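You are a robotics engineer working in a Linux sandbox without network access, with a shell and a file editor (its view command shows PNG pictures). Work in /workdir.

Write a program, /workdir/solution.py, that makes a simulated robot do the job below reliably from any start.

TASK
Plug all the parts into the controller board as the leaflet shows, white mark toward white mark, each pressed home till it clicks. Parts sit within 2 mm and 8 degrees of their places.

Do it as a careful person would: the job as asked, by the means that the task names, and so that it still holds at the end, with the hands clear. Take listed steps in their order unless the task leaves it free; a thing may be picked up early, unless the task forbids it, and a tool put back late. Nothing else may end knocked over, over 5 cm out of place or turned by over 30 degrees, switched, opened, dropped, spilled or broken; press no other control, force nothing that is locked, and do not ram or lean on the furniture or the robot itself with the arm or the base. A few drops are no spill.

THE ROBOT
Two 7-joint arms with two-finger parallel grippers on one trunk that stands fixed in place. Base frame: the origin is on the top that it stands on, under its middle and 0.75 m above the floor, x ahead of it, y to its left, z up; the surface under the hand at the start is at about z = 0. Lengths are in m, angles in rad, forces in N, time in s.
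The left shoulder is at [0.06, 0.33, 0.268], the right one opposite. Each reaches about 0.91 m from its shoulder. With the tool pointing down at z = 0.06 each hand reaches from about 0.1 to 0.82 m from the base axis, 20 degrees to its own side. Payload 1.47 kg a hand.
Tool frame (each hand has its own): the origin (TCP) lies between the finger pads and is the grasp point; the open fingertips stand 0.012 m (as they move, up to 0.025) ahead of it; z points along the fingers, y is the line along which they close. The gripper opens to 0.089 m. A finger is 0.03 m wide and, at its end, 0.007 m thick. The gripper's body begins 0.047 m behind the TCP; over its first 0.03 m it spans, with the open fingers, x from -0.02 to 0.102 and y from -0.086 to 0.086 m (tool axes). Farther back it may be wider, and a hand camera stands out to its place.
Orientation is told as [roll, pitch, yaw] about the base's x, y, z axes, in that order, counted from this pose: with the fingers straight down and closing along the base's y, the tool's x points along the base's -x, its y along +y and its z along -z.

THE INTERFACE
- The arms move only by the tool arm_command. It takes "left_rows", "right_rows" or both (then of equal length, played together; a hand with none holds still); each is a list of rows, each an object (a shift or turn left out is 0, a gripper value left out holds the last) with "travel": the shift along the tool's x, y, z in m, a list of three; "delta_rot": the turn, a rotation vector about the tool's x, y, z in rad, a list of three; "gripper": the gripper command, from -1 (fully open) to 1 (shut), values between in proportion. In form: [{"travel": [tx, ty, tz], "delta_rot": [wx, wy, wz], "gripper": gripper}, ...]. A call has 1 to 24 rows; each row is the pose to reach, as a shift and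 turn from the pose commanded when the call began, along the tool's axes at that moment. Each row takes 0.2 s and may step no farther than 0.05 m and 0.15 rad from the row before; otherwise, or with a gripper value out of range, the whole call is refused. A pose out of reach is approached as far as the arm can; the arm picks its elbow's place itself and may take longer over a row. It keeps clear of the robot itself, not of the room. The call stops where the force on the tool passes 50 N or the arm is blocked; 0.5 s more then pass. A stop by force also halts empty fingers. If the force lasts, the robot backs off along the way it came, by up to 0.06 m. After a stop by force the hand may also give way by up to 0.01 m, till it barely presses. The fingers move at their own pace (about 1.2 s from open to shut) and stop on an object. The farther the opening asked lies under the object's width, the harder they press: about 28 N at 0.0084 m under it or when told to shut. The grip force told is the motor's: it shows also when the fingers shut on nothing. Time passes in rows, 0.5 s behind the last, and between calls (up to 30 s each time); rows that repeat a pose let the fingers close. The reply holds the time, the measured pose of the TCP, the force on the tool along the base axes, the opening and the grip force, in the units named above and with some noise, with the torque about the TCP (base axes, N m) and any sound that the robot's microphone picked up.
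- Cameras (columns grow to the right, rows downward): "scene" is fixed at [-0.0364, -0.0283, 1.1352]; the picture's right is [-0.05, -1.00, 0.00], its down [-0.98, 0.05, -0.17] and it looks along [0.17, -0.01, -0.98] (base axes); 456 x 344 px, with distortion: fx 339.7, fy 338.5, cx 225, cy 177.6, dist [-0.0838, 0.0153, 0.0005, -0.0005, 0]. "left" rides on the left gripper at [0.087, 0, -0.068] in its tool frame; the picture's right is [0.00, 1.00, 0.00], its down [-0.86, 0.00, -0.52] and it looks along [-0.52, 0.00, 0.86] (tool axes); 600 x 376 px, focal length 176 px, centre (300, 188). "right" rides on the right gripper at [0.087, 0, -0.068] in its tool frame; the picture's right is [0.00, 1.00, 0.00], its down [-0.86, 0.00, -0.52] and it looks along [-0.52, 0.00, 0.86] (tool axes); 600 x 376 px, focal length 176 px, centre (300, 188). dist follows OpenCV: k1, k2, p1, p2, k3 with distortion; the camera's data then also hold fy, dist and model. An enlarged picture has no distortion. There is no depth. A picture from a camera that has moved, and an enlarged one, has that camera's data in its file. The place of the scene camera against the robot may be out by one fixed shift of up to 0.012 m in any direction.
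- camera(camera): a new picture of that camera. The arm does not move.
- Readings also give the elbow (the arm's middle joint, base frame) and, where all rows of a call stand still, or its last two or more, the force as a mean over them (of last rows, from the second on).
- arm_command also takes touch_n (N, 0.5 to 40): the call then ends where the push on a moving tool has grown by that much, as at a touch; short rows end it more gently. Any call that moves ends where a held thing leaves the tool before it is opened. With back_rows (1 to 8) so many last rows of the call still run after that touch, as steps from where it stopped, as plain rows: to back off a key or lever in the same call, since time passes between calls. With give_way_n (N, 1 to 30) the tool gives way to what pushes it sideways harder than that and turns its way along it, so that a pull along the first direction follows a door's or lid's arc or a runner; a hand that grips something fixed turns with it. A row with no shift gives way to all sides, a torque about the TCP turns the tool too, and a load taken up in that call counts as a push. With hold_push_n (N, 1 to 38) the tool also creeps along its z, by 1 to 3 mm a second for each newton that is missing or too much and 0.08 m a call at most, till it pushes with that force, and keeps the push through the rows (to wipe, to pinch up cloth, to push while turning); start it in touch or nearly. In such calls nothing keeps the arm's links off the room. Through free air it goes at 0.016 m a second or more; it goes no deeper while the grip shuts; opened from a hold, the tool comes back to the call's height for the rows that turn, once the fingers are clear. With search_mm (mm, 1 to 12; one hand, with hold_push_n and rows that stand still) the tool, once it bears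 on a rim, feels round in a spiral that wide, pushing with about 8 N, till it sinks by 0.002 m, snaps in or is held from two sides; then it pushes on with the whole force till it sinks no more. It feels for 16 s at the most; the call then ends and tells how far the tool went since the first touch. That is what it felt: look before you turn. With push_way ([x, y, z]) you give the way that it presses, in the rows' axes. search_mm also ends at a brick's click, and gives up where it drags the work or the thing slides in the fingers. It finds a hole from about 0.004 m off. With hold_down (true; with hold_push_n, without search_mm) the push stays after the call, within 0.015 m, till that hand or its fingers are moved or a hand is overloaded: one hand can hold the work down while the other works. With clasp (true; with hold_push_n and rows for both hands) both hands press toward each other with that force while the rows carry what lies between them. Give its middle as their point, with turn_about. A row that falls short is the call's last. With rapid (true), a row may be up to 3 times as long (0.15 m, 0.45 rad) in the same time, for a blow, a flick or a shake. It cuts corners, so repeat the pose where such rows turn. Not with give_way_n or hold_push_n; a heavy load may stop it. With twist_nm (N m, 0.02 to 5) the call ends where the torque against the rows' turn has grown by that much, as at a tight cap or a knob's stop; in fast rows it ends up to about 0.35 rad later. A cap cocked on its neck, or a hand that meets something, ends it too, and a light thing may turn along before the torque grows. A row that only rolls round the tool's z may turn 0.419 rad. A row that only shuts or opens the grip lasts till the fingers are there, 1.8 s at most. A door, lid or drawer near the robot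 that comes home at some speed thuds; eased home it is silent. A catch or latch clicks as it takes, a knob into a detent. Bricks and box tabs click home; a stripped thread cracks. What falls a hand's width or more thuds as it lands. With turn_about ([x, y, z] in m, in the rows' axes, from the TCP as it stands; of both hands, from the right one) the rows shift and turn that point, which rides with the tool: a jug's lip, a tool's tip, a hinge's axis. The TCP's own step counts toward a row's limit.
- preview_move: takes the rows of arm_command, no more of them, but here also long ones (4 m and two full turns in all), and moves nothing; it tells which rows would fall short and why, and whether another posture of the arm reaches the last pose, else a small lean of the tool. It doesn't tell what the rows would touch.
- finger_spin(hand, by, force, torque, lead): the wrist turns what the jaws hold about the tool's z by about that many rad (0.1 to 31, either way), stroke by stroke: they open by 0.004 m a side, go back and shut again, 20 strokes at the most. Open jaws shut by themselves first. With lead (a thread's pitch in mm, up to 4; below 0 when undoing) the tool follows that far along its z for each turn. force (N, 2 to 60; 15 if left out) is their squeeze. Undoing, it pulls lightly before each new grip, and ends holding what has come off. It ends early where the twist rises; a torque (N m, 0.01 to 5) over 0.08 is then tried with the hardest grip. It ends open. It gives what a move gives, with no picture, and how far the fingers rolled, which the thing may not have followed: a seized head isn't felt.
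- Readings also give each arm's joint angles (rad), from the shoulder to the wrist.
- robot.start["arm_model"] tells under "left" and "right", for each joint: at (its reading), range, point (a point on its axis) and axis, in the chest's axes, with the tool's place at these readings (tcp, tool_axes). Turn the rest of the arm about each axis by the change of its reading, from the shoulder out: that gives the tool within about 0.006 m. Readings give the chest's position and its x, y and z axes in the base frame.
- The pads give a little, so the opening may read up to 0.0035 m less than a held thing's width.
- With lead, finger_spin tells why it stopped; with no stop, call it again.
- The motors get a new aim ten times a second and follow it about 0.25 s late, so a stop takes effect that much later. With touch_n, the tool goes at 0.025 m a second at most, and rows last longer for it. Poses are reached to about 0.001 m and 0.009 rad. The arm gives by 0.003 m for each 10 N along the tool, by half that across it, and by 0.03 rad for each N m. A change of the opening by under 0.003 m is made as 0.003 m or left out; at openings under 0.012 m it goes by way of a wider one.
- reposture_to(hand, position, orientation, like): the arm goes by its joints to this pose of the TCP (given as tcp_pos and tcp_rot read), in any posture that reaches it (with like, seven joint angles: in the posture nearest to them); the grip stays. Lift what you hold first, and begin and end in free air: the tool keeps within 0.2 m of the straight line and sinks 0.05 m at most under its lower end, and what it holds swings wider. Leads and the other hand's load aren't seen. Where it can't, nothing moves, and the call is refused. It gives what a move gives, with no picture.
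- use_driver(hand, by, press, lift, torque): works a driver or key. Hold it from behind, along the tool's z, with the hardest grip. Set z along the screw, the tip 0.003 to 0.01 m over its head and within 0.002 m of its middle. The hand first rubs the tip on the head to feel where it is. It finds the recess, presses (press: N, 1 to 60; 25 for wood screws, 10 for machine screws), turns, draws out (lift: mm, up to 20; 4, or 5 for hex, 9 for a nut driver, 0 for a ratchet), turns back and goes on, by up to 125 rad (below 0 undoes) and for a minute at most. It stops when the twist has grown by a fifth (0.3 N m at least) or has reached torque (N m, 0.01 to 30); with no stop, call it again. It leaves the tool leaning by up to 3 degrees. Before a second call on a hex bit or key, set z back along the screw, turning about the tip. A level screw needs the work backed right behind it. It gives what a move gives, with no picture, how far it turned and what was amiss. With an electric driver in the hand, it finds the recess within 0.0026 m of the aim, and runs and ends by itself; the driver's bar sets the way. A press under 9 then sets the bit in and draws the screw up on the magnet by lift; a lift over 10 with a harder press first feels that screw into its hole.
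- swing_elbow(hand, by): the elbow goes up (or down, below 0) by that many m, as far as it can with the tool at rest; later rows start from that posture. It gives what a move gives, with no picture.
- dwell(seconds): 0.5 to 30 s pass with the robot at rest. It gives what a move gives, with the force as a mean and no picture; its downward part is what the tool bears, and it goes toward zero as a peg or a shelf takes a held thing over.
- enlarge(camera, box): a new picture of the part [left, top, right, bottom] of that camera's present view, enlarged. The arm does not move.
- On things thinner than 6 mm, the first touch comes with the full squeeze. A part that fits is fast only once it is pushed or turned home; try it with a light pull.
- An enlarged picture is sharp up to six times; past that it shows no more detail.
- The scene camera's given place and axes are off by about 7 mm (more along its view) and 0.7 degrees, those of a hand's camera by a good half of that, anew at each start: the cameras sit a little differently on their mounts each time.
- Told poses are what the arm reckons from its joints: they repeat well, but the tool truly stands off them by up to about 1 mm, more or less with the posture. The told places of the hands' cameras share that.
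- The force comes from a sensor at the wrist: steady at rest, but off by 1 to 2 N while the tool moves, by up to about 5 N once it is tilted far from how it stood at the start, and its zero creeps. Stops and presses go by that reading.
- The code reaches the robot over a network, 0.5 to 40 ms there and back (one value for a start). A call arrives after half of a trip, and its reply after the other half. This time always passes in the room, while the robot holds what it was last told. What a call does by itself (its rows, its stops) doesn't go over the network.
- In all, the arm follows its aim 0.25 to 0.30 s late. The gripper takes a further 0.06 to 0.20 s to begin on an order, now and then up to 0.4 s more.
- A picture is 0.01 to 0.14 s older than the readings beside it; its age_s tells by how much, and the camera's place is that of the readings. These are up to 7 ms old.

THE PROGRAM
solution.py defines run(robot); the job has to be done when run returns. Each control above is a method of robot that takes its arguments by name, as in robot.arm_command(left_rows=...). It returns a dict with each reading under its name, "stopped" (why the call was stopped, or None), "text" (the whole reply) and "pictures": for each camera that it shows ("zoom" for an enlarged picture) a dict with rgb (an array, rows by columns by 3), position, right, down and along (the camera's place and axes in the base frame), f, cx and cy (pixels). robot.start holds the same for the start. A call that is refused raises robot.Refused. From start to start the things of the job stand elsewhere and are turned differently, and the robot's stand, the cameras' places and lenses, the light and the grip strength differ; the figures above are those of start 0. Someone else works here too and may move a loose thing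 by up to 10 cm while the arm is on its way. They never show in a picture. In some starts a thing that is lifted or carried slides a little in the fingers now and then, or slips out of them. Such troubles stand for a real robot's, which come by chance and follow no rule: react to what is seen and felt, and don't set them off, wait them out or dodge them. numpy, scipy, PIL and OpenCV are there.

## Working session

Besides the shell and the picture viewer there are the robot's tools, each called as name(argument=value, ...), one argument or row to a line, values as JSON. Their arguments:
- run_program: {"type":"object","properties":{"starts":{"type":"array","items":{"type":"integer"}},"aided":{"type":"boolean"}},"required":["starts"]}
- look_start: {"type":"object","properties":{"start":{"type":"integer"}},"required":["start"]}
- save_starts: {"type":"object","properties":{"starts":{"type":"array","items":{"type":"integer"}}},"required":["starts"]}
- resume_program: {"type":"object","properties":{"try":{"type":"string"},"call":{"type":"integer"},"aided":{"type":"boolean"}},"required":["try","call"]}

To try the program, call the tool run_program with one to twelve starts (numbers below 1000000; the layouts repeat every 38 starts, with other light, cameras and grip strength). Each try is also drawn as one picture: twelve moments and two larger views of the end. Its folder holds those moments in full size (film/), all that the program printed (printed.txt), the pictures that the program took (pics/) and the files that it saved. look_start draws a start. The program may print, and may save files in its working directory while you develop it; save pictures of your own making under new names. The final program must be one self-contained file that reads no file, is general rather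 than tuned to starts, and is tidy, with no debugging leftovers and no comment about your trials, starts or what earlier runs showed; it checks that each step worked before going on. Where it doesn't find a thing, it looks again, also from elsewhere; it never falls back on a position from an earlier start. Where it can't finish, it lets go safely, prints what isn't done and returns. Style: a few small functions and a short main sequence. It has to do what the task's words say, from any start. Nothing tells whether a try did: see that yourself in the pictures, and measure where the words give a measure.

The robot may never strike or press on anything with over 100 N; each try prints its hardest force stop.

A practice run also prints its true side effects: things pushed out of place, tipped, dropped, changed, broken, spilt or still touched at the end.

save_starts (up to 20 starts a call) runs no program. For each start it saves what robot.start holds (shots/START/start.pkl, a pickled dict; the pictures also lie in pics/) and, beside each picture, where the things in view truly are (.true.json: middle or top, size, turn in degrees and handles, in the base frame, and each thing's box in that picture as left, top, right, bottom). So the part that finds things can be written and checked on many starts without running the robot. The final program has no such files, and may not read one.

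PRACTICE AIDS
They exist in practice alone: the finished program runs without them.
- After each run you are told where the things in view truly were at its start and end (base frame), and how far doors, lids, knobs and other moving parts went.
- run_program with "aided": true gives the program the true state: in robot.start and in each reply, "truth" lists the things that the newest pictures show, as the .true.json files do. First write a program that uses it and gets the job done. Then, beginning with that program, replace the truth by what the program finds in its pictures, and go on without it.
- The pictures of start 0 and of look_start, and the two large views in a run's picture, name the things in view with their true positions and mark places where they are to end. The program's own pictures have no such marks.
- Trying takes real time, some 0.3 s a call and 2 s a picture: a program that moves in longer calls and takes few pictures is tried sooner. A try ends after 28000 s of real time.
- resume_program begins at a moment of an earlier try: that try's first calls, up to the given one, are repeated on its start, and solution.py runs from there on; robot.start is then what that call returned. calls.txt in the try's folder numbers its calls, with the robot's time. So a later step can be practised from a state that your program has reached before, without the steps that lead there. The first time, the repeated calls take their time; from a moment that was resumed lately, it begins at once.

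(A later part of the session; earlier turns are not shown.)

```bash
cd /workdir && cat src/d_view.py && sed -n 1,250p src/e_find.py
```

```text
# ---------------------------------------------------------------- pictures and the board

class View:
    """A hand camera's picture; the camera's told place is corrected by the arm's calibration."""

    def __init__(self, arm, picture, rgb):
        self.arm, self.rgb, self.focal, self.opening = arm, rgb, picture['f'], arm.width
        self.centre = np.array([picture['cx'], picture['cy']]) - 0.5
        axes = Rotation.from_matrix(np.array([picture[name] for name in ('right', 'down', 'along')]).T)
        self.told = pose(picture['position'], axes.as_matrix())

    def camera(self):
        return self.told @ self.arm.mount

    def project(self, points):
        seen = apply(np.linalg.inv(self.camera()), points)
        return seen[..., :2] / np.maximum(seen[..., 2:], 0.01) * self.focal + self.centre

    def hit(self, pixels, height):
        """Where the rays of these pixels meet a level plane."""
        camera = self.camera()
        rays = (pixels - self.centre) / self.focal @ camera[:3, :2].T + camera[:3, 2]
        return camera[:3, 3] + rays * (height - camera[2, 3]) / np.minimum(rays[..., 2:], -0.01)

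    def sample(self, points):
        """The colours seen at a sheet of points; black outside the picture and behind the gripper."""
        pixels = self.project(points).astype(np.float32)
        rgb = cv2.remap(cv2.GaussianBlur(self.rgb, (0, 0), 0.7), pixels, None, cv2.INTER_LINEAR)
        aside, down = np.abs(pixels[..., 0] - self.centre[0]) / self.focal, (pixels[..., 1] - self.centre[1]) / self.focal
        rgb[(down > 0.72) | (down > 0.08 + self.opening / 2) & (aside > 3 * self.opening) & (aside < 3 * self.opening + 0.12 + down)] = 0
        return rgb


MARKS = MM * np.array([(x, y, 0) for x, row in (
    (70.1, (110, 60, 5)), (6.2, (110, 60, 10)), (10.4, (-55, -110)), (-43.7, (110, 60)), (-45.3, (-22,)),
    (-97.4, (80,)), (-90.8, (-25, -95))) for y in row])
SCREWS = list(product((-0.089, 0.089), (-0.134, 0.134)))
BOARD_SIZE, BOARD_TOP = np.array([0.22, 0.31]), 0.017


def find_marks(view, slack):
    """The pixels at the middles of white patches that measure 10 x 4 mm, give or take a share."""
    scale = view.focal / (view.camera()[2, 3] - BOARD_TOP)
    kernel = np.ones((int(0.006 * scale) * 2 + 1,) * 2, np.uint8)
    bright = cv2.morphologyEx(cv2.GaussianBlur(view.rgb, (0, 0), 0.7).min(2), cv2.MORPH_TOPHAT, kernel)
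    peak = cv2.dilate(bright, np.ones((int(0.0012 * scale) * 2 + 3,) * 2, np.uint8))
    _, labels, stats, _ = cv2.connectedComponentsWithStats(((bright > peak // 2) & (peak > 35)).astype(np.uint8))
    found = []
    for label, (left, top, width, height, area) in enumerate(stats):
        if area > 16 and max(width, height) < 0.025 * scale:
            pixels = np.argwhere(labels[top:top + height, left:left + width] == label)[:, ::-1] + (left, top)
            points = view.hit(pixels, BOARD_TOP)
            short, long = np.sqrt(12 * np.abs(np.linalg.eigvalsh(np.cov(points[:, :2].T))))
            if abs(short / 0.0046 - 1) < 0.12 + slack and abs(long / 0.0104 - 1) < slack:
                found.append(view.project(points.mean(0)))
    return np.array(found).reshape(-1, 2)


def match_marks(view, pixels, board):
    """Pair the found pixels with those of the board's marks that their sockets don't hide."""
    gaps = np.linalg.norm(view.hit(pixels, board[2, 3])[:, None] - apply(board, MARKS), axis=2)
    camera = apply(np.linalg.inv(board), view.camera()[:3, 3])
    found, marks = np.nonzero((gaps < 0.004) & (camera[0] < MARKS[:, 0] + 0.15 * camera[2]))
    return view, pixels[found], MARKS[marks]


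def find_board(view, pixels):
    """The board's pose that puts the most of its marks on found ones, or None."""
    seen, marks = view.hit(pixels, BOARD_TOP)[:, :2] @ [1, 1j], MARKS[:, :2] @ [1, 1j]
    a, b, c, d = np.indices((len(seen),) * 2 + (len(marks),) * 2).reshape(4, -1)
    spin = (seen[a] - seen[b]) / (marks[c] - marks[d] + 1e-9)
    likely = (c < d) & (np.abs(marks[c] - marks[d]) > 0.07) & (np.abs(np.abs(spin) - 1) < 0.12)
    spin, middle = spin[likely], (seen[a] - spin * marks[c])[likely]
    counts = [np.clip(1 - (np.abs(seen[:, None] - m - s * marks).min(0) / 0.003) ** 2, 0, 1).sum()
              for s, m in zip(spin, middle)]
    if max(counts, default=0) < 5.2:
        return None
    spin, middle, camera = spin[np.argmax(counts)], middle[np.argmax(counts)], view.camera()[:3, 3]
    return pose(camera + ((middle.real, middle.imag, BOARD_TOP) - camera) / abs(spin), turn(2, np.angle(spin)))


def nudged(frame, change):
    """A pose changed by (x, y, yaw)."""
    return pose(frame[:3, 3] + (*change[:2], 0), turn(2, change[2]) @ frame[:3, :3])


def mark_errors(matches, board):
    return np.concatenate([(view.hit(pixels, board[2, 3]) - apply(board, marks))[:, :2].ravel()
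                           for view, pixels, marks in matches]) / (0.2 * MM)


def calibrate(arm, views, board):
    """Fit the camera's mount and the board's pose to the marks in several views; give that pose, or None."""
    def errors(values):
        arm.mount = pose(values[:3], Rotation.from_rotvec(values[3:6]).as_matrix())
        return np.r_[mark_errors(matches, nudged(board, values[6:])), values[:3] / 0.008, values[3:6] / 0.015]

    values = np.zeros(9)
    for slack in (0.2, 0.1):
        sightings = [(view, find_marks(view, slack)) for view in views]
        matches = [match_marks(view, pixels, seen) for view, pixels in sightings
                   if (seen := find_board(view, pixels)) is not None]
        if len(matches) < 3:
            return None
        values = least_squares(errors, values, loss='soft_l1', x_scale=0.001).x
        errors(values)
    return nudged(board, values[6:])


def sight_board(view, board, point):
    """The board's pose corrected by the marks in a view, most by those near a point; None if they are too few."""
    def errors(values):
        return np.r_[weights * mark_errors([matched], nudged(board, values)), values[2] / 0.01]

    pixels = find_marks(view, 0.15)
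    if (seen := find_board(view, pixels)) is not None:
        board = raised(seen, BOARD_TOP - seen[2, 3])
    matched = match_marks(view, pixels, board)
    distances = np.linalg.norm(apply(board, matched[2]) - point, axis=1)
    if len(distances) < 2 and not (distances < 0.03).any():
        return None
    weights = np.repeat(1 / np.hypot(1, distances / 0.05), 2)
    return nudged(board, least_squares(errors, np.zeros(3), loss='soft_l1', x_scale=0.001).x)


# ---------------------------------------------------------------- telling colours

def ramp(value, zero, one):
    return np.clip((value - zero) / (one - zero), 0, 1)


def disc(radius):
    return cv2.getStructuringElement(cv2.MORPH_ELLIPSE, (2 * radius + 1,) * 2)


def white_balance(view, board):
    """The camera's colour cast, taken from the grey tray on both sides of the board."""
    spots = grid(np.r_[-0.1:0.1:0.004], np.r_[-0.35:-0.17:0.004, 0.17:0.35:0.004], [-0.012])[:, :, 0]
    rgb = view.sample(apply(board, spots))
    grey = np.median(rgb[rgb.any(2)], axis=0)
    return grey / grey.mean()


def surround(values, grain):
    """The median of values from 0 to 1.7 over a hand's width round each point of a flat picture."""
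    coarse = cv2.resize(np.uint8(150 * values), None, fx=grain / 0.005, fy=grain / 0.005, interpolation=cv2.INTER_AREA)
    return cv2.resize(cv2.medianBlur(coarse, 25), values.shape[::-1]) / np.float32(150)


def chroma(rgb):
    """The strength of colours, which glare leaves as it is."""
    return np.sqrt(np.ptp(rgb ** 2.2, axis=-1))


def board_green(view, board):
    """The strength of the board's own green in a view."""
    rgb = view.sample(apply(board, sheet(np.r_[BOARD_SIZE, 0] / -2, BOARD_SIZE // 0.005, 0.005))) / view.arm.cast / 255
    greens = chroma(rgb)[(rgb.argmax(2) == 1) & (np.ptp(rgb, axis=2) > 0.1)]
    return np.median(greens) if len(greens) else 0


def read_colours(rgb, grain, backdrop):
    """How much each point of a flat picture looks like each colour, like the tray and like the table (0 to 1).

    Green counts only where it is stronger than what is round it and than that of a backdrop.
    """
    hue, saturation, value = cv2.split(cv2.cvtColor(rgb, cv2.COLOR_RGB2HSV))
    tinted, shown = ramp(saturation, 0.07, 0.15), value > 0
    as_tray = np.where(shown, value * (1 + 0.38 * tinted), np.median(value[shown]) if shown.any() else 0.5)
    light, strength = np.maximum(surround(as_tray, grain), 0.15), chroma(rgb)
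    bright, glaring = value / light, np.clip(0.95 / light, 1.06, 1.25)
    vivid = ramp(saturation, 0.1, 0.2) * ramp(saturation * bright, 0.04, 0.09)
    looks = {name: vivid * ramp(np.abs((hue - own + 180) % 360 - 180), 19, 9) for name, own in HUES.items()}
    looks['green'] *= np.maximum(ramp(saturation * bright, 0.25, 0.36), ramp(saturation, 0.4, 0.52))
    looks['green'] *= ramp(strength / (np.maximum(surround(strength, grain), 1.1 * backdrop) + 0.01), 1.05, 1.3)
    looks['white'] = ramp(saturation, 0.18, 0.08) * ramp(bright, (1 + glaring) / 2, glaring)
    looks['black'] = ramp(bright, 0.85, 0.55) * ramp(saturation * bright, 0.09, 0.04)
    looks['tray'] = (1 - tinted) * ramp(bright, 0.55, 0.85) * (1 - looks['white'])
    looks['table'] = tinted * ramp(np.abs(hue - 142), 40, 25) * ramp(bright, 0.2, 0.35) * (1 - looks['green'])
    for name, channel, operation in ('mark', rgb.min(2), cv2.MORPH_TOPHAT), ('hole', value, cv2.MORPH_BLACKHAT):
        looks[name] = ramp(cv2.morphologyEx(channel / light, operation, disc(int(0.0045 / grain))), 0.05, 0.25)
    looks['mark'] = np.maximum(looks['mark'], 0.35 * looks['white'])
    return {name: share * shown for name, share in looks.items()} | {'shown': shown}


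def colour_scores(looks):
    """What a point adds to a match if the part shows this or that of COLOURS there."""
    white, black, tray, table = (looks[name] for name in ('white', 'black', 'tray', 'table'))
    coloured, plain = np.max([looks[name] for name in HUES], axis=0), 0.3 * white - 0.7 * (tray + table)
    return np.stack([0 * white, *(1.4 * looks[name] - 0.4 * coloured + plain for name in HUES),
                     black - 0.6 * coloured - 0.7 * table - 0.35 * tray,
                     0.7 * white + 0.2 * black - 0.6 * coloured - 0.7 * table - 0.1 * tray,
                     *(coloured + plain + 2.6 * looks[name] - 0.8 for name in ('mark', 'hole'))]).astype(np.float32)


def edge_scores(rgb, grain):
    """What an outline adds to a match where it passes between two rows, and between two columns."""
    smooth = np.sqrt(cv2.GaussianBlur(rgb, (0, 0), max(0.3 * MM / grain, 0.6)))
    steps = np.array([np.abs(np.roll(smooth, -1, axis) - smooth).max(2) for axis in (0, 1)]) * MM / grain
    shown = cv2.erode(np.uint8(rgb.any(2)), disc(3))
    return (steps / (np.hypot(*steps) + 0.05) - 0.2) * shown * 4 * MM / grain


# ---------------------------------------------------------------- matching shapes to pictures

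# The board's pose, and the corners and tints of the things that are known to be there.
Known = namedtuple('Known', 'board things')


class Patch:
    """What one view shows round a point, laid flat at that point's height and freed of its colour cast.

    Within the outlines of known things, only other tints than their own count as seen.
    """

    def __init__(self, view, point, grain, known, size=(0.112, 0.112)):
        self.eye, self.grain, self.corner = view.camera()[:3, 3], grain, point - np.r_[size, 0] / 2
        self.shape = np.rint(np.divide(size, grain)).astype(int)
        self.weight = (grain / MM) ** 2 * (self.eye[2] - point[2]) / np.linalg.norm(self.eye - point)
        self.rgb = np.float32(view.sample(sheet(self.corner, self.shape, grain)) / view.arm.cast / 255)
        backdrop, self.novel = np.zeros(self.shape, np.float32), np.ones(self.shape, np.float32)
        covered, window = self.cover(rectangle(known.board, BOARD_SIZE))
        backdrop[window] = covered * board_green(view, known.board)
        looks = read_colours(self.rgb, grain, backdrop)
        for corners, tints in known.things:
            covered, window = self.cover(corners)
            own, other = (np.max([looks[name][window] * (name in names) for name in HUES], axis=0)
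                          for names in (tints, HUES.keys() - tints))
            self.novel[window] *= np.maximum(1 - covered, other - own)
        self.looks = {name: share * self.novel for name, share in looks.items()}

    @cached_property
    def scores(self):
        return colour_scores(self.looks), edge_scores(self.rgb, self.grain) * self.novel

    def canvas(self, points):
        """A blank canvas round where some points show, its window in the patch, and the points on it in 1/16 cells."""
        rays = points - self.eye
        flat = (self.eye + rays * (self.corner[2] - self.eye[2]) / rays[:, 2:] - self.corner)[:, :2] / self.grain
        low, high = np.clip([flat.min(0) - 3, flat.max(0) + 4], [[0], [1]], [self.shape - 1, self.shape]).astype(int)
        return np.zeros(high - low, np.uint8), tuple(map(slice, low, high)), np.int32((flat - low)[:, ::-1] * 16)

    def cover(self, points):
        """Which cells of a window lie within the outline of some points or just beside it, and that window."""
        canvas, window, outline = self.canvas(points)
        return cv2.dilate(cv2.fillConvexPoly(canvas, cv2.convexHull(outline), 1, shift=4), disc(int(MM / self.grain))), window

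    def draw(self, kind, placed):
        """The number of the face that the part, so placed, shows at each point of a window, and that window."""
        canvas, window, corners = self.canvas(apply(placed, kind.corners))
        eye = (self.eye - placed[:3, 3]) @ placed[:3, :3]
        facing = ((eye - kind.corners[kind.ends[:-1]]) * kind.normals).sum(1) >= 0
        for face in np.argsort(-np.abs(kind.levels - eye[2]), kind='stable'):
            if facing[face]:
                outline = cv2.convexHull(corners[kind.ends[face]:kind.ends[face + 1]])
                cv2.fillConvexPoly(canvas, outline, int(face) + 1, shift=4)
        return canvas, (slice(None), *window)

    def score(self, kind, placed, edges=True):
        """What speaks for the part being so placed, less what speaks against it, in square mm."""
        canvas, window = self.draw(kind, placed)
        areas, (across, along) = (scores[window] for scores in self.scores)
        total = np.take_along_axis(areas, kind.colours[canvas][None], 0).sum()
        if edges:
            total += across[:-1][canvas[1:] != canvas[:-1]].sum() + along[:, :-1][canvas[:, 1:] != canvas[:, :-1]].sum()
        return self.weight * total - 30 * (placed[2, 2] < -0.7)

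    def belief(self, kind, placed):
        """How well the part, so placed, matches and stands out from what is round it; 1 or more if it is plainly there."""
        inside, (canvas, window) = np.zeros(self.shape, np.uint8), self.draw(kind, placed)
        inside[window[1:]] = canvas
        ring = cv2.dilate(inside, disc(int(0.006 / self.grain))) * (cv2.dilate(inside, disc(int(0.002 / self.grain))) == 0) > 0
        clutter = np.max([self.looks[name][ring] for name in HUES if name != 'green'], axis=0).sum()
        telling = max(self.novel[inside > 0].sum() / (np.count_nonzero(inside) + 1), 0.35)
        return self.score(kind, placed) / (kind.area * telling) - 2 * clutter / (self.looks['shown'][ring].sum() + 1)


def lowest(cost, count, step, enough):
    """The minimum of a function of so many values that lies near zero, sought in steps till the gain is small enough."""
    return minimize(cost, np.zeros(count), method='Nelder-Mead', options={
        'initial_simplex': step * np.eye(count + 1, count, -1), 'xatol': step / 10, 'fatol': enough})


def refine(kind, patches, start, step, uneven=False, edges=True):
    """The best matching pose near a start, and its score; on uneven ground the part may also rise and lean."""
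    middle = apply(start, kind.middle)

    def moved(values):
        x, y, yaw, z, *lean = np.r_[values, np.zeros(3)][:6] * MM
        return (pose(middle + (x, y, z), Rotation.from_rotvec(50 * np.r_[lean, yaw]).as_matrix()) @ pose(-middle) @ start)

    def cost(values):
        return 0.6 * (values[3:] ** 2).sum() - np.mean([patch.score(kind, moved(values), edges) for patch in patches])

    found = lowest(cost, 6 if uneven else 3, step, 10)
    return -found.fun, moved(found.x)


def aim_mark(kind, view, placed):
    """An upright round part's pose with the light patches on its top laid on a view's edges; None if its turn is unclear."""
    def cost(values):
        light = np.sqrt(view.sample(apply(nudged(placed, values * (MM, MM, 0.1)), pairs)).min(2), dtype=float)
        return -np.abs(np.diff(light)).sum()

    pairs = [point + 0.3 * MM * np.cross(end - start, [UP, -UP]) / np.linalg.norm(end - start)
             for colour, corners, normal in kind.faces if colour != kind.colour and normal[2] > 0
             for start, end in pairwise([*corners, corners[0]])
             for point in np.linspace(start, end, int(np.linalg.norm(end - start) / (0.3 * MM)))]
    found = lowest(cost, 3, 0.4, 1)
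    if min(cost(found.x + (0, 0, yaw)) for yaw in (-1.4, 1.4)) > found.fun + 35:
        return nudged(placed, found.x * (MM, MM, 0.1))


def match(kind, patches, spot, floor):
    """The ways in which a part may rest with its telling colour over a spot: (score, pose), best first."""
    def spun(rest, over, count):
        rotations = turn(2, np.arange(count) * 2 * np.pi / count) @ rest
        return [kind.resting(rotation, *(over - rotation @ (kind.spot - kind.middle))[:2], floor) for rotation in rotations]

    def best_turns(rest, over):
        scores = [(sum(patch.score(kind, guess, False) for patch in patches), guess) for guess in spun(rest, over, 24)]
        return [guess for _, guess in distinct(kind, scores)]

    rough = []
    for rest in kind.rests:
        _, centred = refine(kind, patches, best_turns(rest, spot)[0], 4, edges=False)
        rough += [refine(kind, patches, guess, 2, edges=False) for guess in best_turns(rest, apply(centred, kind.spot))[:3]]
    fine = distinct(kind, [refine(kind, patches, placed, 1.5) for _, placed in sorted(rough, key=lambda entry: -entry[0])[:6]])
    return distinct(kind, fine + [refine(kind, patches, guess, 2) for (_, placed), count in zip(fine, (4, 2))
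                                  for guess in spun(placed[:3, :3], apply(placed, kind.spot), count)[1:]])


def distinct(kind, matches):
    kept = []
    for score, placed in sorted(matches, key=lambda entry: -entry[0]):
        if not any(kind.alike(placed, other) for _, other in kept):
            kept.append((score, placed))
    return kept


# ---------------------------------------------------------------- the map of the table

CORNER, CELLS = np.array([-0.15, -1.0, 0]), (1000, 2000)
TRAY_SIZE, TRAY_FLOOR, TRAY_RIM = np.array([0.277, 0.84]), 0.005, 0.009
HOLDERS = [(0, -0.2155), (-0.0845, -0.3645)]
ROBOT_FEET = [((0.06, 0.33), 0.075, 0.34), ((0.06, -0.33), 0.075, 0.34), ((-0.03, 0), 0.07, 1.0), ((0.03, 0), 0.055, 0.11)]


def cells(points):
    """The map's row and column under each point."""
    index = np.clip(np.rint((points[..., :2] - CORNER[:2]) / MM).astype(int), 0, np.subtract(CELLS, 1))
    return index[..., 0], index[..., 1]


def stamp(heights, points, height):
    """Raise the map to a height within the outline of some points."""
    outline = cv2.convexHull(np.c_[cells(points)[::-1]].astype(np.int32))
    left, top, width, depth = cv2.boundingRect(outline)
    window = heights[top:top + depth, left:left + width]
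    np.maximum(window, cv2.fillConvexPoly(np.zeros_like(window), outline - (left, top), height), out=window)


def rectangle(frame, size, middle=(0, 0)):
    return apply(frame, np.c_[middle + np.array([(1, 1), (1, -1), (-1, -1), (-1, 1)]) * size / 2, np.zeros(4)])


def find_tray(table, board):
    """The pose at which the tray's outline has the table's colour just outside it and not just inside."""
    def outline(size):
        corners = rectangle(np.eye(4), size)
        return np.linspace(corners, np.roll(corners, 1, axis=0), 60).reshape(-1, 3)

    def contrast(frame):
        return table[cells(apply(frame, outer))].mean() - table[cells(apply(frame, inner))].mean()
```

```bash
cd /workdir && sed -n 250,450p src/e_find.py; cat dev/hooks.py; cat mk.sh lg.sh; ls runs 2>/dev/null | tail -30; ls
```

```text
    outer, inner, tray = outline(TRAY_SIZE + 0.006), outline(TRAY_SIZE - 0.006), board
    for step, count in ((0.004, 6), (0.001, 3)):
        steps = step * np.arange(-count, count + 1)
        tray = max((nudged(tray, (x, y, 2 * yaw)) for x, y, yaw in product(steps, repeat=3)), key=contrast)
    return tray


def overview(view, height, known):
    """The colours that a view shows at each second cell of the map."""
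    return Patch(view, CORNER + (*np.multiply(CELLS, MM / 2), height), 2 * MM, known, np.multiply(CELLS, MM)).looks


def map_ground(views, board):
    """The heights of the tray and the robot's feet, those of what stands about, and where table or tray lie open."""
    table = [overview(view, 0.004, Known(board, []))['table'] for view in views]
    table = np.float32([cv2.resize(cv2.blur(share, (3, 3)), CELLS[::-1]) for share in table])
    tray = find_tray(table.mean(0), board)
    ground = np.zeros(CELLS, np.float32)
    stamp(ground, rectangle(tray, TRAY_SIZE + 0.002), TRAY_RIM)
    level = cv2.morphologyEx(np.uint8(table.max(0) > 0.6), cv2.MORPH_OPEN, disc(4)) | (ground > 0)
    labels = cv2.connectedComponents(level)[1]
    level = cv2.morphologyEx(np.uint8(labels == labels[cells(tray[:3, 3])]), cv2.MORPH_CLOSE, disc(28))
    ground[cv2.erode(np.uint8(ground > 0), np.ones((15, 15), np.uint8)) > 0] = TRAY_FLOOR
    for holder in HOLDERS:
        stamp(ground, rectangle(tray, (0.013, 0.037), holder), 0.017)
    for middle, radius, height in ROBOT_FEET:
        stamp(ground, middle + radius * turn(2, np.arange(24) * np.pi / 12)[:, :2, 0], height)
    # What else stands on the table is taken for a steep slope that goes on rising away from the robot.
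    standing = cv2.fillConvexPoly(np.zeros_like(level), cv2.convexHull(cv2.findNonZero(level)), 1) > level
    standing = cv2.morphologyEx(np.uint8(standing), cv2.MORPH_OPEN, disc(12))
    depth = cv2.distanceTransform(standing, cv2.DIST_L2, 3)
    far = cells(tray[:3, 3])[0]
    depth[far:] = np.maximum.accumulate(standing[far:]).cumsum(0)
    slopes = np.float32(np.minimum(2 * MM * depth + 0.01 * (depth > 0), 0.28))
    return ground, slopes, (level > 0) & (np.maximum(ground, slopes) < 0.02)


def colour_spots(views, colours, allowed, height, known):
    """The middles of the blobs of some colours, where no view shows bare ground; steep views count most."""
    points = sheet(CORNER + height * UP, np.array(CELLS) // 2, 2 * MM)
    shares, total, bare = dict.fromkeys(colours, 0), 1e-6, 0
    for view in views:
        looks, rays = overview(view, height, known), view.camera()[:3, 3] - points
        weight = (rays[..., 2] / np.linalg.norm(rays, axis=2)) ** 4
        shares = {colour: share + weight * looks[colour] for colour, share in shares.items()}
        total += weight * np.maximum(looks['shown'], 0.2)
        bare = np.maximum(bare, cv2.erode(looks['table'] + looks['tray'], disc(1)))
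    for colour, share in shares.items():
        blobs = cv2.GaussianBlur(share / total * (1 - 0.7 * bare), (0, 0), 3)
        peaks = np.argwhere((blobs == cv2.dilate(blobs, disc(9))) & (blobs > 0.1) & allowed[::2, ::2])
        for peak in sorted(peaks, key=lambda peak: -blobs[tuple(peak)])[:10]:
            near = tuple(np.clip(peak + grid(*[np.arange(-12, 13)] * 2).reshape(-1, 2), 0, np.subtract(blobs.shape, 1)).T)
            yield colour, np.average(points[near], 0, np.maximum(blobs[near] - blobs[tuple(peak)] / 2, 0))


def nearest_patches(views, spot, known):
    """The patches round a spot of the three nearest views that show it."""
    clear = [view for view in views if view.sample(sheet(spot - (0.01, 0.01, 0), (2, 2), 0.02)).any(2).all()]
    clear.sort(key=lambda view: np.linalg.norm(view.camera()[:3, 3] - spot))
    return [Patch(view, spot, 0.7 * MM, known) for view in clear[:3]]


class Part:
    """A part as last seen: its pose, how much better that matched than others, the views of it and how many were close."""

    def __init__(self, kind, placed, margin=0):
        self.kind, self.pose, self.margin, self.patches, self.looks = kind, placed, margin, [], 0

    def middle(self):
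        return apply(self.pose, self.kind.middle)

    def corners(self):
        return apply(self.pose, self.kind.corners)

    def near(self, other):
        return np.linalg.norm((self.middle() - other.middle())[:2]) < 0.024


def share_out(sightings, kinds):
    """One part for each of the listed kinds, so chosen among (score, part) that they match best in all."""
    sites = {}
    for score, part in sorted(sightings, key=lambda entry: -entry[0]):
        site = sites.setdefault(next((first for first in sites if part.near(first)), part), {})
        site.setdefault(part.kind, (score, part))
    table = [[site.get(kind, (0, None)) for kind in kinds] for site in sites.values()]
    scores = np.reshape([[score for score, _ in row] for row in table], (len(table), len(kinds)))
    return [table[i][j][1] for i, j in zip(*linear_sum_assignment(-scores)) if scores[i, j]]


class Bench:
    """The map of what stands on the table, with the board and the parts as last seen."""

    def __init__(self, ground, slopes, level, board, seated):
        self.ground, self.slopes, self.level, self.seated, self.loose = ground, slopes, level, seated, []
        self.place(board)

    def place(self, board):
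        self.board, self.fixed = board, self.ground.copy()
        stamp(self.fixed, rectangle(board, BOARD_SIZE), BOARD_TOP)
        for socket in SOCKETS:
            stamp(self.fixed, socket.corners(board), BOARD_TOP + socket.kind.rim)

    def plugged(self):
        return [Part(socket.kind, socket.seat(self.board)) for socket in self.seated]

    def missing(self):
        needed = Counter(socket.kind for socket in SOCKETS if socket not in self.seated)
        return needed - Counter(part.kind for part in self.loose)

    def known(self, loose=()):
        """The board with its screws and sockets, the parts in them and these loose ones."""
        return Known(self.board, [(rectangle(self.board, 0.024, screw), {'yellow', 'orange'}) for screw in SCREWS]
                     + [(socket.corners(self.board), socket.tints()) for socket in SOCKETS]
                     + [(part.corners(), part.kind.tints) for part in [*self.plugged(), *loose]])

    def heights(self, without=None):
        heights = np.maximum(self.fixed, self.slopes)
        for part in self.loose + self.plugged():
            if part is not without:
                stamp(heights, part.corners(), part.corners()[:, 2].max())
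        return heights

    def ground_under(self, kind, placed, margin):
        """The heights under a part and a margin round it."""
        spots = kind.middle + (kind.size / 2 + margin) * grid(*[np.linspace(-1, 1, 15)] * 3).reshape(-1, 3)
        return self.fixed[cells(apply(placed, spots))]

    def uneven(self, part):
        """Whether a part may be leaning on something."""
        heights = self.ground_under(part.kind, part.pose, MM)
        in_holder = part.kind in FUSES and part.pose[2, 2] > 0.9 and not self.on_board(part.middle())
        return not in_holder and (np.ptp(heights) > MM or heights.max() > BOARD_TOP + MM)

    def on_board(self, point):
        return (self.fixed > self.ground)[cells(point)]

    def identify(self, kind, patches, spot, guesses=()):
        """The part of this kind that the patches show best near a spot, on the ground or on a socket's rim."""
        heights = self.ground_under(kind, pose(spot), 0.008 * (kind in FUSES and not self.on_board(spot)))
        floors = {min(np.percentile(heights, 30), 0.021)}
        if self.on_board(spot) and heights.max() > BOARD_TOP + MM:
            floors = {BOARD_TOP, min(heights.max(), 0.028)}
        matches = distinct(kind, [entry for floor in floors for entry in match(kind, patches, spot, floor)])
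        if len(patches) > 1 and self.uneven(Part(kind, matches[0][1])):
            starts = [*guesses, *(placed for _, placed in matches[:4])]
            matches = distinct(kind, matches + [refine(kind, patches, placed, 2, True) for placed in starts])
        return Part(kind, matches[0][1], matches[0][0] - max((score for score, _ in matches[1:]), default=0))

    def sightings(self, views, allowed, height, also):
        """The missing parts that two or more views show and none denies, as (score, part).

        They are sought at about a height, by their telling colours and also by some others that they may have.
        """
        tells, known = {kind: {kind.colour} | kind.tints & also for kind in self.missing()}, self.known(self.loose)
        for colour, spot in colour_spots(views, set().union(*tells.values()), allowed, height, known):
            patches = nearest_patches(views, spot, known)
            for kind in tells if len(patches) > 1 else []:
                if colour in tells[kind]:
                    part = self.identify(kind, patches, spot)
                    beliefs = [patch.belief(kind, part.pose) for patch in patches]
                    if np.mean(beliefs) > 0.4 and min(beliefs) > -0.2:
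                        part.patches = patches if self.on_board(spot) else []
                        yield np.mean(beliefs) * kind.area, part

    def seek(self, views):
        """Add the missing parts that the views show: in the open, else on the board, else at the foot of other things."""
        on_board = self.fixed > self.ground
        ahead = cv2.dilate(np.uint8(self.level), np.ones((161, 1), np.uint8)) > 0
        about = (ahead | (self.slopes > 0)) & (self.slopes < 0.1) & (self.ground < 0.02)
        for allowed, height, also in ((self.level & ~on_board, 0.012, set()), (on_board, 0.033, {'black'}),
                                      (about & ~on_board, 0.012, {'black'})):
            if kinds := list(self.missing().elements()):
                self.loose += share_out(self.sightings(views, allowed, height, also), kinds)
        footprints = np.zeros(CELLS, np.uint8)
        for part in self.loose:
            stamp(footprints, part.corners(), 1)
        self.slopes = np.minimum(self.slopes, 2 * MM * np.maximum(cv2.distanceTransform(1 - footprints, cv2.DIST_L2, 3) - 10, 0))

    def inspect(self, part, view):
        """Fit a part anew with one more close view; tell whether that view shows it."""
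        spot = apply(part.pose, part.kind.spot)
        part.patches = [Patch(view, spot, 0.4 * MM, self.known()), *part.patches[:3]]
        seen = self.identify(part.kind, part.patches, spot, [part.pose])
        part.pose, part.margin = refine(part.kind, part.patches[:1], seen.pose, 1)[1], seen.margin
        if part.kind in (CAPACITOR, KNOB) and part.pose[2, 2] > 0.9:
            aimed = aim_mark(part.kind, view, part.pose)
            part.pose, part.margin = (part.pose, 0) if aimed is None else (aimed, part.margin)
        part.looks += 1
        beliefs = [patch.belief(part.kind, part.pose) for patch in part.patches]
        return np.mean(beliefs) > 0.4 and beliefs[0] > -0.05

    def doubtful(self, part):
        """Whether a part needs another close view, from elsewhere."""
        unsure_of_mark = part.kind.turns == 1 and part.pose[2, 2] > 0.7 and part.margin < 100
        return part.looks < (3 if part.margin < 25 else 2 if unsure_of_mark or self.uneven(part) else 1)




# ======== dev logging (not part of the final program)
import pickle, time, re, traceback
np.set_printoptions(precision=1, suppress=True, linewidth=200)
LOG = open('log.txt', 'w'); NOW = [0]; TRUTH = [None]; NPIC = [0]; BOARD = [None]
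def log(*a): print(f'{NOW[0]:6.1f}', *a, file=LOG, flush=True)
class Spy:
    def __init__(s, r): s.r, s.start, s.Refused, s.n = r, r.start, r.Refused, 0
    def __getattr__(s, name):
        def f(**k):
            s.n += 1
            try: rep = getattr(s.r, name)(**k)
            except s.Refused as e: log('  REFUSED', name, e, np.array(k.get('like', [])), np.array(k.get('position', [])) * 1e3); raise
            NOW[0] = rep.get('time_s', NOW[0]); TRUTH[0] = rep.get('truth', TRUTH[0])
            side = k.get('hand') or ('left' if 'left_rows' in k else 'right' if 'right_rows' in k else None)
            extra = ' | '.join(l for l in rep['text'].split('\n') if not re.match(r'(time_s|left_|right_|chest|\w+ joints allow)', l))
            if name in ('arm_command', 'reposture_to'):
                o = {a: b for a, b in k.items() if a in ('touch_n', 'hold_push_n', 'search_mm')}
                log(f'  #{s.n} {name[:3]} {side[0]}', np.array(rep[side + '_tcp_pos']) * 1e3, 'F', np.array(rep[side + '_force']), f"w {rep[side + '_grip_width'] * 1e3:.1f}", o or '',
                    str(np.array(rep[side + '_joint angles'])) + ('*' if np.abs(np.array(rep[side + '_joint angles']) - k['like']).max() > .3 else '') if 'like' in k else '', rep['stopped'] or '', extra[:300])
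            elif name == 'preview_move' and 'every row' not in extra: log('  preview', extra[:300])
            return rep
        return f
def pdesc(p):
    T = p.pose; d = T[:3, 0] if T[2, 2] > .7 else T[:3, 2]
    return f"{p.kind.name} {p.middle() * 1e3} tilt {np.degrees(np.arccos(np.clip(T[2, 2], -1, 1))):.0f} dir {np.degrees(np.arctan2(d[1], d[0])):.0f} up {'xyz'[np.abs(T[2, :3]).argmax()]} m {p.margin:.0f}"
def tdesc(T): return f"({T[:3, 3] * 1e3} tilt {np.degrees(np.arcsin(np.clip(-T[2, 0], -1, 1))):.0f} yaw {np.degrees(np.arctan2(-T[0, 1], T[1, 1])):.0f})"
def near_truth(point):
    if not TRUTH[0]: return ''
    T = TRUTH[0]; T = T['things'] if isinstance(T, dict) and 'things' in T else T
    if isinstance(T, dict): T = [t for v in T.values() for t in (v['things'] if isinstance(v, dict) else v)]
    T = [t for t in T if 'centre' in t]
    if not T: return ''
    t = min(T, key=lambda t: np.linalg.norm(t['centre'] - point)); return f"TRUE {t['name'][:12]} err {(point - t['centre']) * 1e3} yaw {t.get('yaw')} tilt {t.get('tilt')}"
def hook(owner, name, after=None, before=None):
    f = owner[name] if isinstance(owner, dict) else getattr(owner, name)
    def g(*a, **k):
        t = time.process_time()
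        if before: before(*a, **k)
        try: r = f(*a, **k)
        except Trouble as e: log('!!', name, type(e).__name__, e if not isinstance(e, Barred) else tdesc(e.args[1])); raise
        if after: after(r, time.process_time() - t, *a, **k)
        return r
    owner.__setitem__(name, g) if isinstance(owner, dict) else setattr(owner, name, g)
def dump(name, views):
    pickle.dump([(v.arm.side, v.arm.mount, v.arm.cast, BOARD[0], v.told, v.focal, v.centre, cv2.imencode('.png', v.rgb)[1], v.opening) for v in views], open(name, 'wb'))
def shot(view, tag):
    NPIC[0] += 1; dump(f'v{NPIC[0]:03}_{tag}.pkl', [view]); return NPIC[0]
def all_truth():
    T = TRUTH[0] or []; T = T['things'] if isinstance(T, dict) and 'things' in T else T
    if isinstance(T, dict): T = [t for v in T.values() for t in (v['things'] if isinstance(v, dict) else v)]
    return [t for t in T if 'centre' in t]
def before_seek(b, views): OLD[0] = list(b.loose); BOARD[0] = b.board
def after_seek(r, t, b, views):
    tag = 'survey' if len(views) == 4 else 'search'
    dump(f'{tag}{int(NOW[0])}.pkl', views); log(f'SEEK {tag} {t:.0f}s', len(b.loose), 'board', b.board[:3, 3] * 1e3, 'missing', [k.name for k in b.missing().elements()])
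    if tag == 'survey': pickle.dump(((b.ground.astype('f2'), b.slopes.astype('f2')), b.level, b.board, [(p.kind.name, p.pose) for p in b.loose], [SOCKETS.index(s) for s in b.seated]), open(f'bench{int(NOW[0])}.pkl', 'wb'))
    else: pickle.dump((b.board, [(p.kind.name, p.pose) for p in OLD[0]], [SOCKETS.index(s) for s in b.seated], all_truth()), open(f'state{int(NOW[0])}.pkl', 'wb'))
    for p in b.loose:
        if p not in OLD[0]: log('    ' if tag == 'survey' else 'FOUND', pdesc(p), near_truth(p.middle()) if tag == 'search' else '')
hook(Bench, 'seek', after_seek, before_seek)
hook(Bench, 'inspect', lambda r, t, b, p, v: log(f'INSPECT v{shot(v, "part")} {t:.1f}s', r, pdesc(p), 'q', np.array([a.belief(p.kind, p.pose) for a in p.patches]), near_truth(p.middle())))
hook(Planner, 'plan', lambda s, t, P: log(f'PLAN {t:.1f}s', P.kind.name, s and f"{s.grip.arm.side} c {s.cost:.1f} w {s.grip.width * 1e3:.1f} {tdesc(P.part.pose @ np.linalg.inv(s.grip.hold))} -> {'SEAT' if s.seats else 'spot'} {tdesc(s.goal @ np.linalg.inv(s.grip.hold))}"))
OLD = [None, None]
def after_sight(r, t, view, board, point):
    if r is not None: BOARD[0] = r
    log(f'SIGHT v{shot(view, "board")}', r is not None and (len(match_marks(view, find_marks(view, .15), r)[1]), (apply(r @ np.linalg.inv(board), point) - point) * 1e3),
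        near_truth(apply(view.arm.tool, view.arm.load.min(0) / 2 + view.arm.load.max(0) / 2)) if len(view.arm.load) else '')
hook(globals(), 'sight_board', after_sight)
hook(Arm, 'insert', lambda r, t, arm, tool, depth: log('INSERT', r, 'click' if arm.clicked else 'silent', (arm.tool - tool)[:3, 3] * 1e3), lambda arm, tool, depth: log('HOME', tool[:3, 3] * 1e3))
def before_take(job, part, grip, exactly): OLD[1:] = [grip, part]; log('TAKE', part.kind.name)
hook(Job, 'take', None, before_take)
hook(globals(), 'calibrate', lambda r, t, arm, views, b: log('CAL', arm.side, arm.mount[:3, 3] * 1e3, rotvec(arm.mount[:3, :3]) * 1e3, r is not None and r[:3, 3] * 1e3))
for _n in ('advance', 'survey', 'search'): hook(Job, _n)
hook(Job, 'press', None, lambda j, arm, k, seat: log('PRESS top', (seat[2, 3] + k.size[2] + reach(0)) * 1e3))
hook(Job, 'put_back', None, lambda *a: log('PUTBACK'))
hook(Job, 'fill', lambda r, t, job, s: log('FILLED', s.kind.name, s in job.seated))
class Enough(BaseException): pass
def cap(job, socket):
    if NOW[0] > CAP: raise Enough
CAP = 3300
_advance = Job.advance
Job.advance = lambda job, socket: cap(job, socket) or _advance(job, socket)
_run = run
def run(robot):
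    try: _run(Spy(robot))
    except Enough: log('CAPPED')
    except Exception: log(traceback.format_exc()); raise
#!/bin/bash
# mk.sh [extra dev files]: builds solution.py
cd /workdir; cat src/[a-h]_*.py "$@" > solution.py; python -c "import ast;ast.parse(open('solution.py').read())"; wc -l solution.py
#!/bin/bash
# lg.sh RUN [from] [to]: log between times
awk -v a=${2:-0} -v b=${3:-1e9} '$1+0>=a && $1+0<=b' /workdir/runs/$1*/log.txt | sed "s/  */ /g; s/\[ /[/g; s/^ //; s/{'touch_n': /T/; s/{'hold_push_n': /P/; s/'search_mm': /S/; s/stopped in row [0-9]* ([a-z]* hand): the force on the tool changed by as much as was asked[^|]*/TOUCH /g; s/stopped in row [0-9]* ([a-z]* hand): it sank and bears again, or is held from two sides/SANK/g; s/the [a-z]* tool went since the first touch//; s/; the commanded pose is now the measured one//g; s/ arm / /; s/reposture_to it found no way there; nothing moved//" | grep -v '^[0-9.]* [a-z0-9 -]* \[.*\] tilt [0-9]* dir' | cut -c1-${W:-200}
018_start3
018_start5
018_start7
019_start2
019_start3
020_start11
020_start2
021_start21
022_start21
022_start3
022_start30
022_start7
023_start30
023_start7
024_start39
024_start43
024_start49
024_start52
024_start55
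024_start58
024_start61
024_start66
025_start42
025_start48
025_start50
025_start54
025_start60
025_start63
025_start69
025_start75
dev
lg.sh
mk.sh
pics
runs
shots
solution.py
src
st.py
start0
tl.py
```

```bash
cd /workdir && W=170 ./lg.sh 025_start42 | grep -v REFUSED | grep -E "SEEK|FOUND|FILLED|!! (adv|sur|sea)|PUTBACK" | cut -c1-170
```

```text
64.7 SEEK survey 47s 17 board [343.2 106.8 17. ] missing []
160.7 FILLED 2-way plug True
236.3 FILLED 3-way plug True
255.8 !! advance Trouble the 4-way plug was not gripped
342.1 FILLED 4-way plug True
402.9 FILLED yellow fuse True
510.3 FILLED red fuse True
607.0 FILLED relay True
711.9 FILLED relay True
811.8 PUTBACK
813.2 !! advance Trouble a part has slipped out of the fingers
827.0 SEEK search 5s 10 board [342.6 106.1 17. ] missing []
827.0 FOUND relay [369. 132.1 35.9] tilt 92 dir 65 up y m 53 TRUE plug-in rela err [-1. 0.1 -1.1] yaw 79.0 tilt 90
981.7 FILLED relay True
1079.3 FILLED capacitor True
1217.6 FILLED capacitor True
1309.4 FILLED motor driver True
1336.8 PUTBACK
1338.4 !! advance Trouble a part has slipped out of the fingers
1357.8 SEEK search 2s 6 board [340.2 106. 17. ] missing []
1357.8 FOUND motor driver [165.3 430.3 10.1] tilt 113 dir -56 up x m 431 TRUE motor driver err [-0.7 1.3 0.1] yaw 36.0 tilt 113
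2633.4 FILLED motor driver False
2693.4 FILLED buzzer True
2752.3 FILLED processor True
2813.1 FILLED knob True
2819.0 !! advance Barred ([183.6 -285.9 32.8] tilt 20 yaw -173)
2829.2 !! advance Barred ([171.2 -286. 32.8] tilt 20 yaw -143)
2889.1 FILLED knob True
2950.2 FILLED display True
3009.9 !! advance Barred ([252.1 -151.6 32.4] tilt -61 yaw -177)
3232.3 !! advance Barred ([241. -111.9 34.1] tilt -53 yaw -176)
```

```bash
cd /workdir && W=190 ./lg.sh 025_start42 1355 1800 | grep -v REFUSED | grep -E "SEEK|FOUND|FILLED|!! (adv|sur|sea)|INSPECT|PLAN|TAKE|INSERT|PRESS" | head -70
```

```text
1357.8 SEEK search 2s 6 board [340.2 106. 17. ] missing []
1357.8 FOUND motor driver [165.3 430.3 10.1] tilt 113 dir -56 up x m 431 TRUE motor driver err [-0.7 1.3 0.1] yaw 36.0 tilt 113
1357.8 PLAN 12.8s motor driver left c 17.1 w 22.6 ([176.5 424.8 35.7] tilt 34 yaw -146) -> spot ([286.1 430.2 44.3] tilt 37 yaw -176)
1377.6 INSPECT v59 0.7s True motor driver [165.3 429.8 10.1] tilt 113 dir -53 up x m 210 q [1.9] TRUE motor driver err [-0.7 0.8 0.1] yaw 36.0 tilt 113
1377.6 PLAN 12.3s motor driver left c 15.5 w 22.6 ([176.7 424.8 35.7] tilt 34 yaw -143) -> spot ([286.1 430.4 44.3] tilt 37 yaw -173)
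1377.6 TAKE motor driver
1407.3 PLAN 3.4s motor driver left c 11.3 w 15.0 ([283.3 402.2 32.4] tilt -61 yaw -83) -> spot ([306.1 391.9 44.1] tilt 30 yaw -173)
1417.7 INSPECT v60 0.4s True motor driver [279.4 426.6 15.1] tilt 113 dir -84 up x m 143 q [1.5] TRUE motor driver err [-1.6 1.6 0.1] yaw 6.0 tilt 113
1417.7 PLAN 16.3s motor driver left c 15.6 w 22.6 ([281. 415.9 40.5] tilt 14 yaw -174) -> spot ([399.5 589.7 39.1] tilt 15 yaw 66)
1439.4 INSPECT v61 1.0s True motor driver [280.4 425.8 15.1] tilt 113 dir -84 up x m 131 q [1.9 1. ] TRUE motor driver err [-0.6 0.8 0.1] yaw 6.0 tilt 113
1439.4 PLAN 17.3s motor driver left c 15.8 w 22.6 ([285.1 415.2 41.1] tilt 27 yaw -174) -> spot ([403.1 588.3 39.7] tilt 30 yaw 156)
1439.4 TAKE motor driver
1474.3 PLAN 2.3s motor driver left c 10.8 w 15.0 ([388.5 564.5 27.4] tilt -61 yaw -114) -> spot ([386.1 451.6 44.1] tilt 30 yaw -174)
1483.7 INSPECT v62 0.4s True motor driver [397.3 586.9 10.1] tilt 113 dir -115 up x m 436 q [1.5] TRUE motor driver err [-1.7 0.9 0.1] yaw -24.0 tilt 113
1483.7 PLAN 14.6s motor driver left c 15.5 w 17.0 ([394.6 581.3 28.5] tilt -8 yaw -115) -> spot ([370.7 449. 35.9] tilt 14 yaw 125)
1507.2 INSPECT v63 0.8s True motor driver [397.5 586.4 10.1] tilt 113 dir -115 up x m 528 q [1.6 1.3] TRUE motor driver err [-1.5 0.4 0.1] yaw -24.0 tilt 113
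1507.2 PLAN 11.8s motor driver left c 14.7 w 17.0 ([394.9 580.8 28.5] tilt -8 yaw -115) -> spot ([401.2 590.1 30.9] tilt 14 yaw -175)
1507.2 TAKE motor driver
1536.7 PLAN 2.5s motor driver left c 11.6 w 15.0 ([371.1 587.5 29.1] tilt -53 yaw -175) -> spot ([394.7 460.3 45.1] tilt 38 yaw -145)
1545.7 INSPECT v64 0.5s True motor driver [394.4 590.3 10.1] tilt 113 dir -173 up x m 557 q [1.6] TRUE motor driver err [-0.6 0.3 0.1] yaw -83.0 tilt 113
1545.7 PLAN 9.3s motor driver left c 16.2 w 22.6 ([384.6 589.2 33.3] tilt 0 yaw -83) -> spot ([509.7 580. 36.6] tilt 0 yaw -83)
1561.0 INSPECT v65 1.0s True motor driver [393.8 590.7 10.1] tilt 113 dir -174 up x m 164 q [1.9 1.4] TRUE motor driver err [-1.2 0.7 0.1] yaw -83.0 tilt 113
1561.0 PLAN 7.9s motor driver left c 14.6 w 22.6 ([383.7 592.6 33.3] tilt 0 yaw -84) -> spot ([399.4 593. 36.6] tilt 0 yaw -84)
1561.0 TAKE motor driver
1586.9 PLAN 2.7s motor driver left c 11.6 w 15.0 ([371.2 586.8 29.1] tilt -53 yaw -174) -> spot ([394.5 460.6 45.1] tilt 38 yaw -144)
1597.5 INSPECT v66 0.5s True motor driver [395.5 588.9 10.1] tilt 113 dir -174 up x m 170 q [1.6] TRUE motor driver err [-0.5 0.9 0.1] yaw -84.0 tilt 113
1597.5 PLAN 8.2s motor driver left c 16.2 w 22.6 ([386. 584.9 33.3] tilt -0 yaw -84) -> spot ([510. 577. 36.6] tilt -0 yaw -84)
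1611.8 INSPECT v67 0.9s True motor driver [394.9 589.5 10.1] tilt 113 dir -175 up x m 161 q [1.9 1.4] TRUE motor driver err [-1.1 1.5 0.1] yaw -84.0 tilt 113
1611.8 PLAN 8.8s motor driver left c 14.6 w 22.6 ([384.9 591.6 33.3] tilt 0 yaw -85) -> spot ([509.5 583. 36.6] tilt 0 yaw -85)
1611.8 TAKE motor driver
1638.2 PLAN 3.2s motor driver left c 11.5 w 15.0 ([481.1 577.4 29.1] tilt -53 yaw -175) -> spot ([394.7 460.4 45.1] tilt 38 yaw -145)
1649.3 INSPECT v68 0.7s True motor driver [505.1 579.1 10.1] tilt 113 dir -176 up x m 566 q [1.5] TRUE motor driver err [-0.9 1.1 0.1] yaw -85.0 tilt 113
1649.3 PLAN 8.5s motor driver left c 14.2 w 22.6 ([495.5 575.4 33.3] tilt -0 yaw 94) -> spot ([510. 577. 36.6] tilt -0 yaw 94)
1662.9 INSPECT v69 1.0s True motor driver [505.3 578.5 10.1] tilt 113 dir -175 up x m 566 q [1.9 1.3] TRUE motor driver err [-0.7 0.5 0.1] yaw -85.0 tilt 113
1662.9 PLAN 8.3s motor driver left c 14.1 w 22.6 ([495.8 574.7 33.3] tilt 0 yaw 95) -> spot ([510. 577. 36.6] tilt -0 yaw 95)
1662.9 TAKE motor driver
1687.7 PLAN 2.7s motor driver left c 11.6 w 15.0 ([481.1 577.5 29.1] tilt -53 yaw -175) -> spot ([394.7 460.3 45.1] tilt 38 yaw -145)
1696.6 INSPECT v70 0.5s True motor driver [505.5 580.3 10.1] tilt 113 dir -175 up x m 438 q [1.5] TRUE motor driver err [-0.5 0.3 0.1] yaw -85.0 tilt 113
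1696.6 PLAN 6.5s motor driver left c 14.2 w 22.6 ([496.3 573.5 33.3] tilt 0 yaw 95) -> spot ([510.2 574. 36.6] tilt -0 yaw 95)
1708.1 INSPECT v71 0.9s True motor driver [505.6 579.5 10.1] tilt 113 dir -175 up x m 546 q [1.9 1.3] TRUE motor driver err [-0.4 -0.5 0.1] yaw -85.0 tilt 113
1708.1 PLAN 7.0s motor driver left c 14.2 w 22.6 ([496.4 572.6 33.3] tilt 0 yaw 95) -> spot ([510.3 574. 36.6] tilt -0 yaw 95)
1708.1 TAKE motor driver
1732.1 PLAN 2.7s motor driver left c 11.6 w 15.0 ([481.1 577.2 29.1] tilt -53 yaw -175) -> spot ([394.6 460.4 45.1] tilt 38 yaw -145)
1741.0 INSPECT v72 0.6s True motor driver [505.2 579.9 10.1] tilt 113 dir -175 up x m 591 q [1.5] TRUE motor driver err [-0.8 0.9 0.1] yaw -84.0 tilt 113
1741.0 PLAN 6.9s motor driver left c 14.2 w 22.6 ([495.9 573. 33.3] tilt 0 yaw 95) -> spot ([510.3 574. 36.6] tilt 0 yaw 95)
1753.1 INSPECT v73 1.0s True motor driver [505.1 579.2 10.1] tilt 113 dir -173 up x m 684 q [1.9 1.3] TRUE motor driver err [-0.9 0.2 0.1] yaw -84.0 tilt 113
1753.1 PLAN 7.7s motor driver left c 14.3 w 22.6 ([495.7 575.1 33.3] tilt 0 yaw 97) -> spot ([510.1 577. 36.6] tilt 0 yaw 97)
1753.1 TAKE motor driver
1777.5 PLAN 2.8s motor driver left c 11.7 w 15.0 ([481.2 576.7 29.1] tilt -53 yaw -173) -> spot ([394.4 460.7 45.1] tilt 38 yaw -143)
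1786.7 INSPECT v74 0.5s True motor driver [505.6 579.5 10.1] tilt 113 dir -174 up x m 567 q [1.5] TRUE motor driver err [-0.4 0.5 0.1] yaw -83.0 tilt 113
1786.7 PLAN 7.0s motor driver left c 14.3 w 22.6 ([496.4 572.5 33.3] tilt 0 yaw 96) -> spot ([510.4 574. 36.6] tilt 0 yaw 96)
1798.6 INSPECT v75 0.8s True motor driver [505.6 579.1 10.1] tilt 113 dir -174 up x m 566 q [1.9 1.5] TRUE motor driver err [-0.4 0.1 0.1] yaw -83.0 tilt 113
1798.6 PLAN 7.4s motor driver left c 14.3 w 22.6 ([496.5 572. 33.3] tilt 0 yaw 96) -> spot ([510.4 574. 36.6] tilt 0 yaw 96)
1798.6 TAKE motor driver
```

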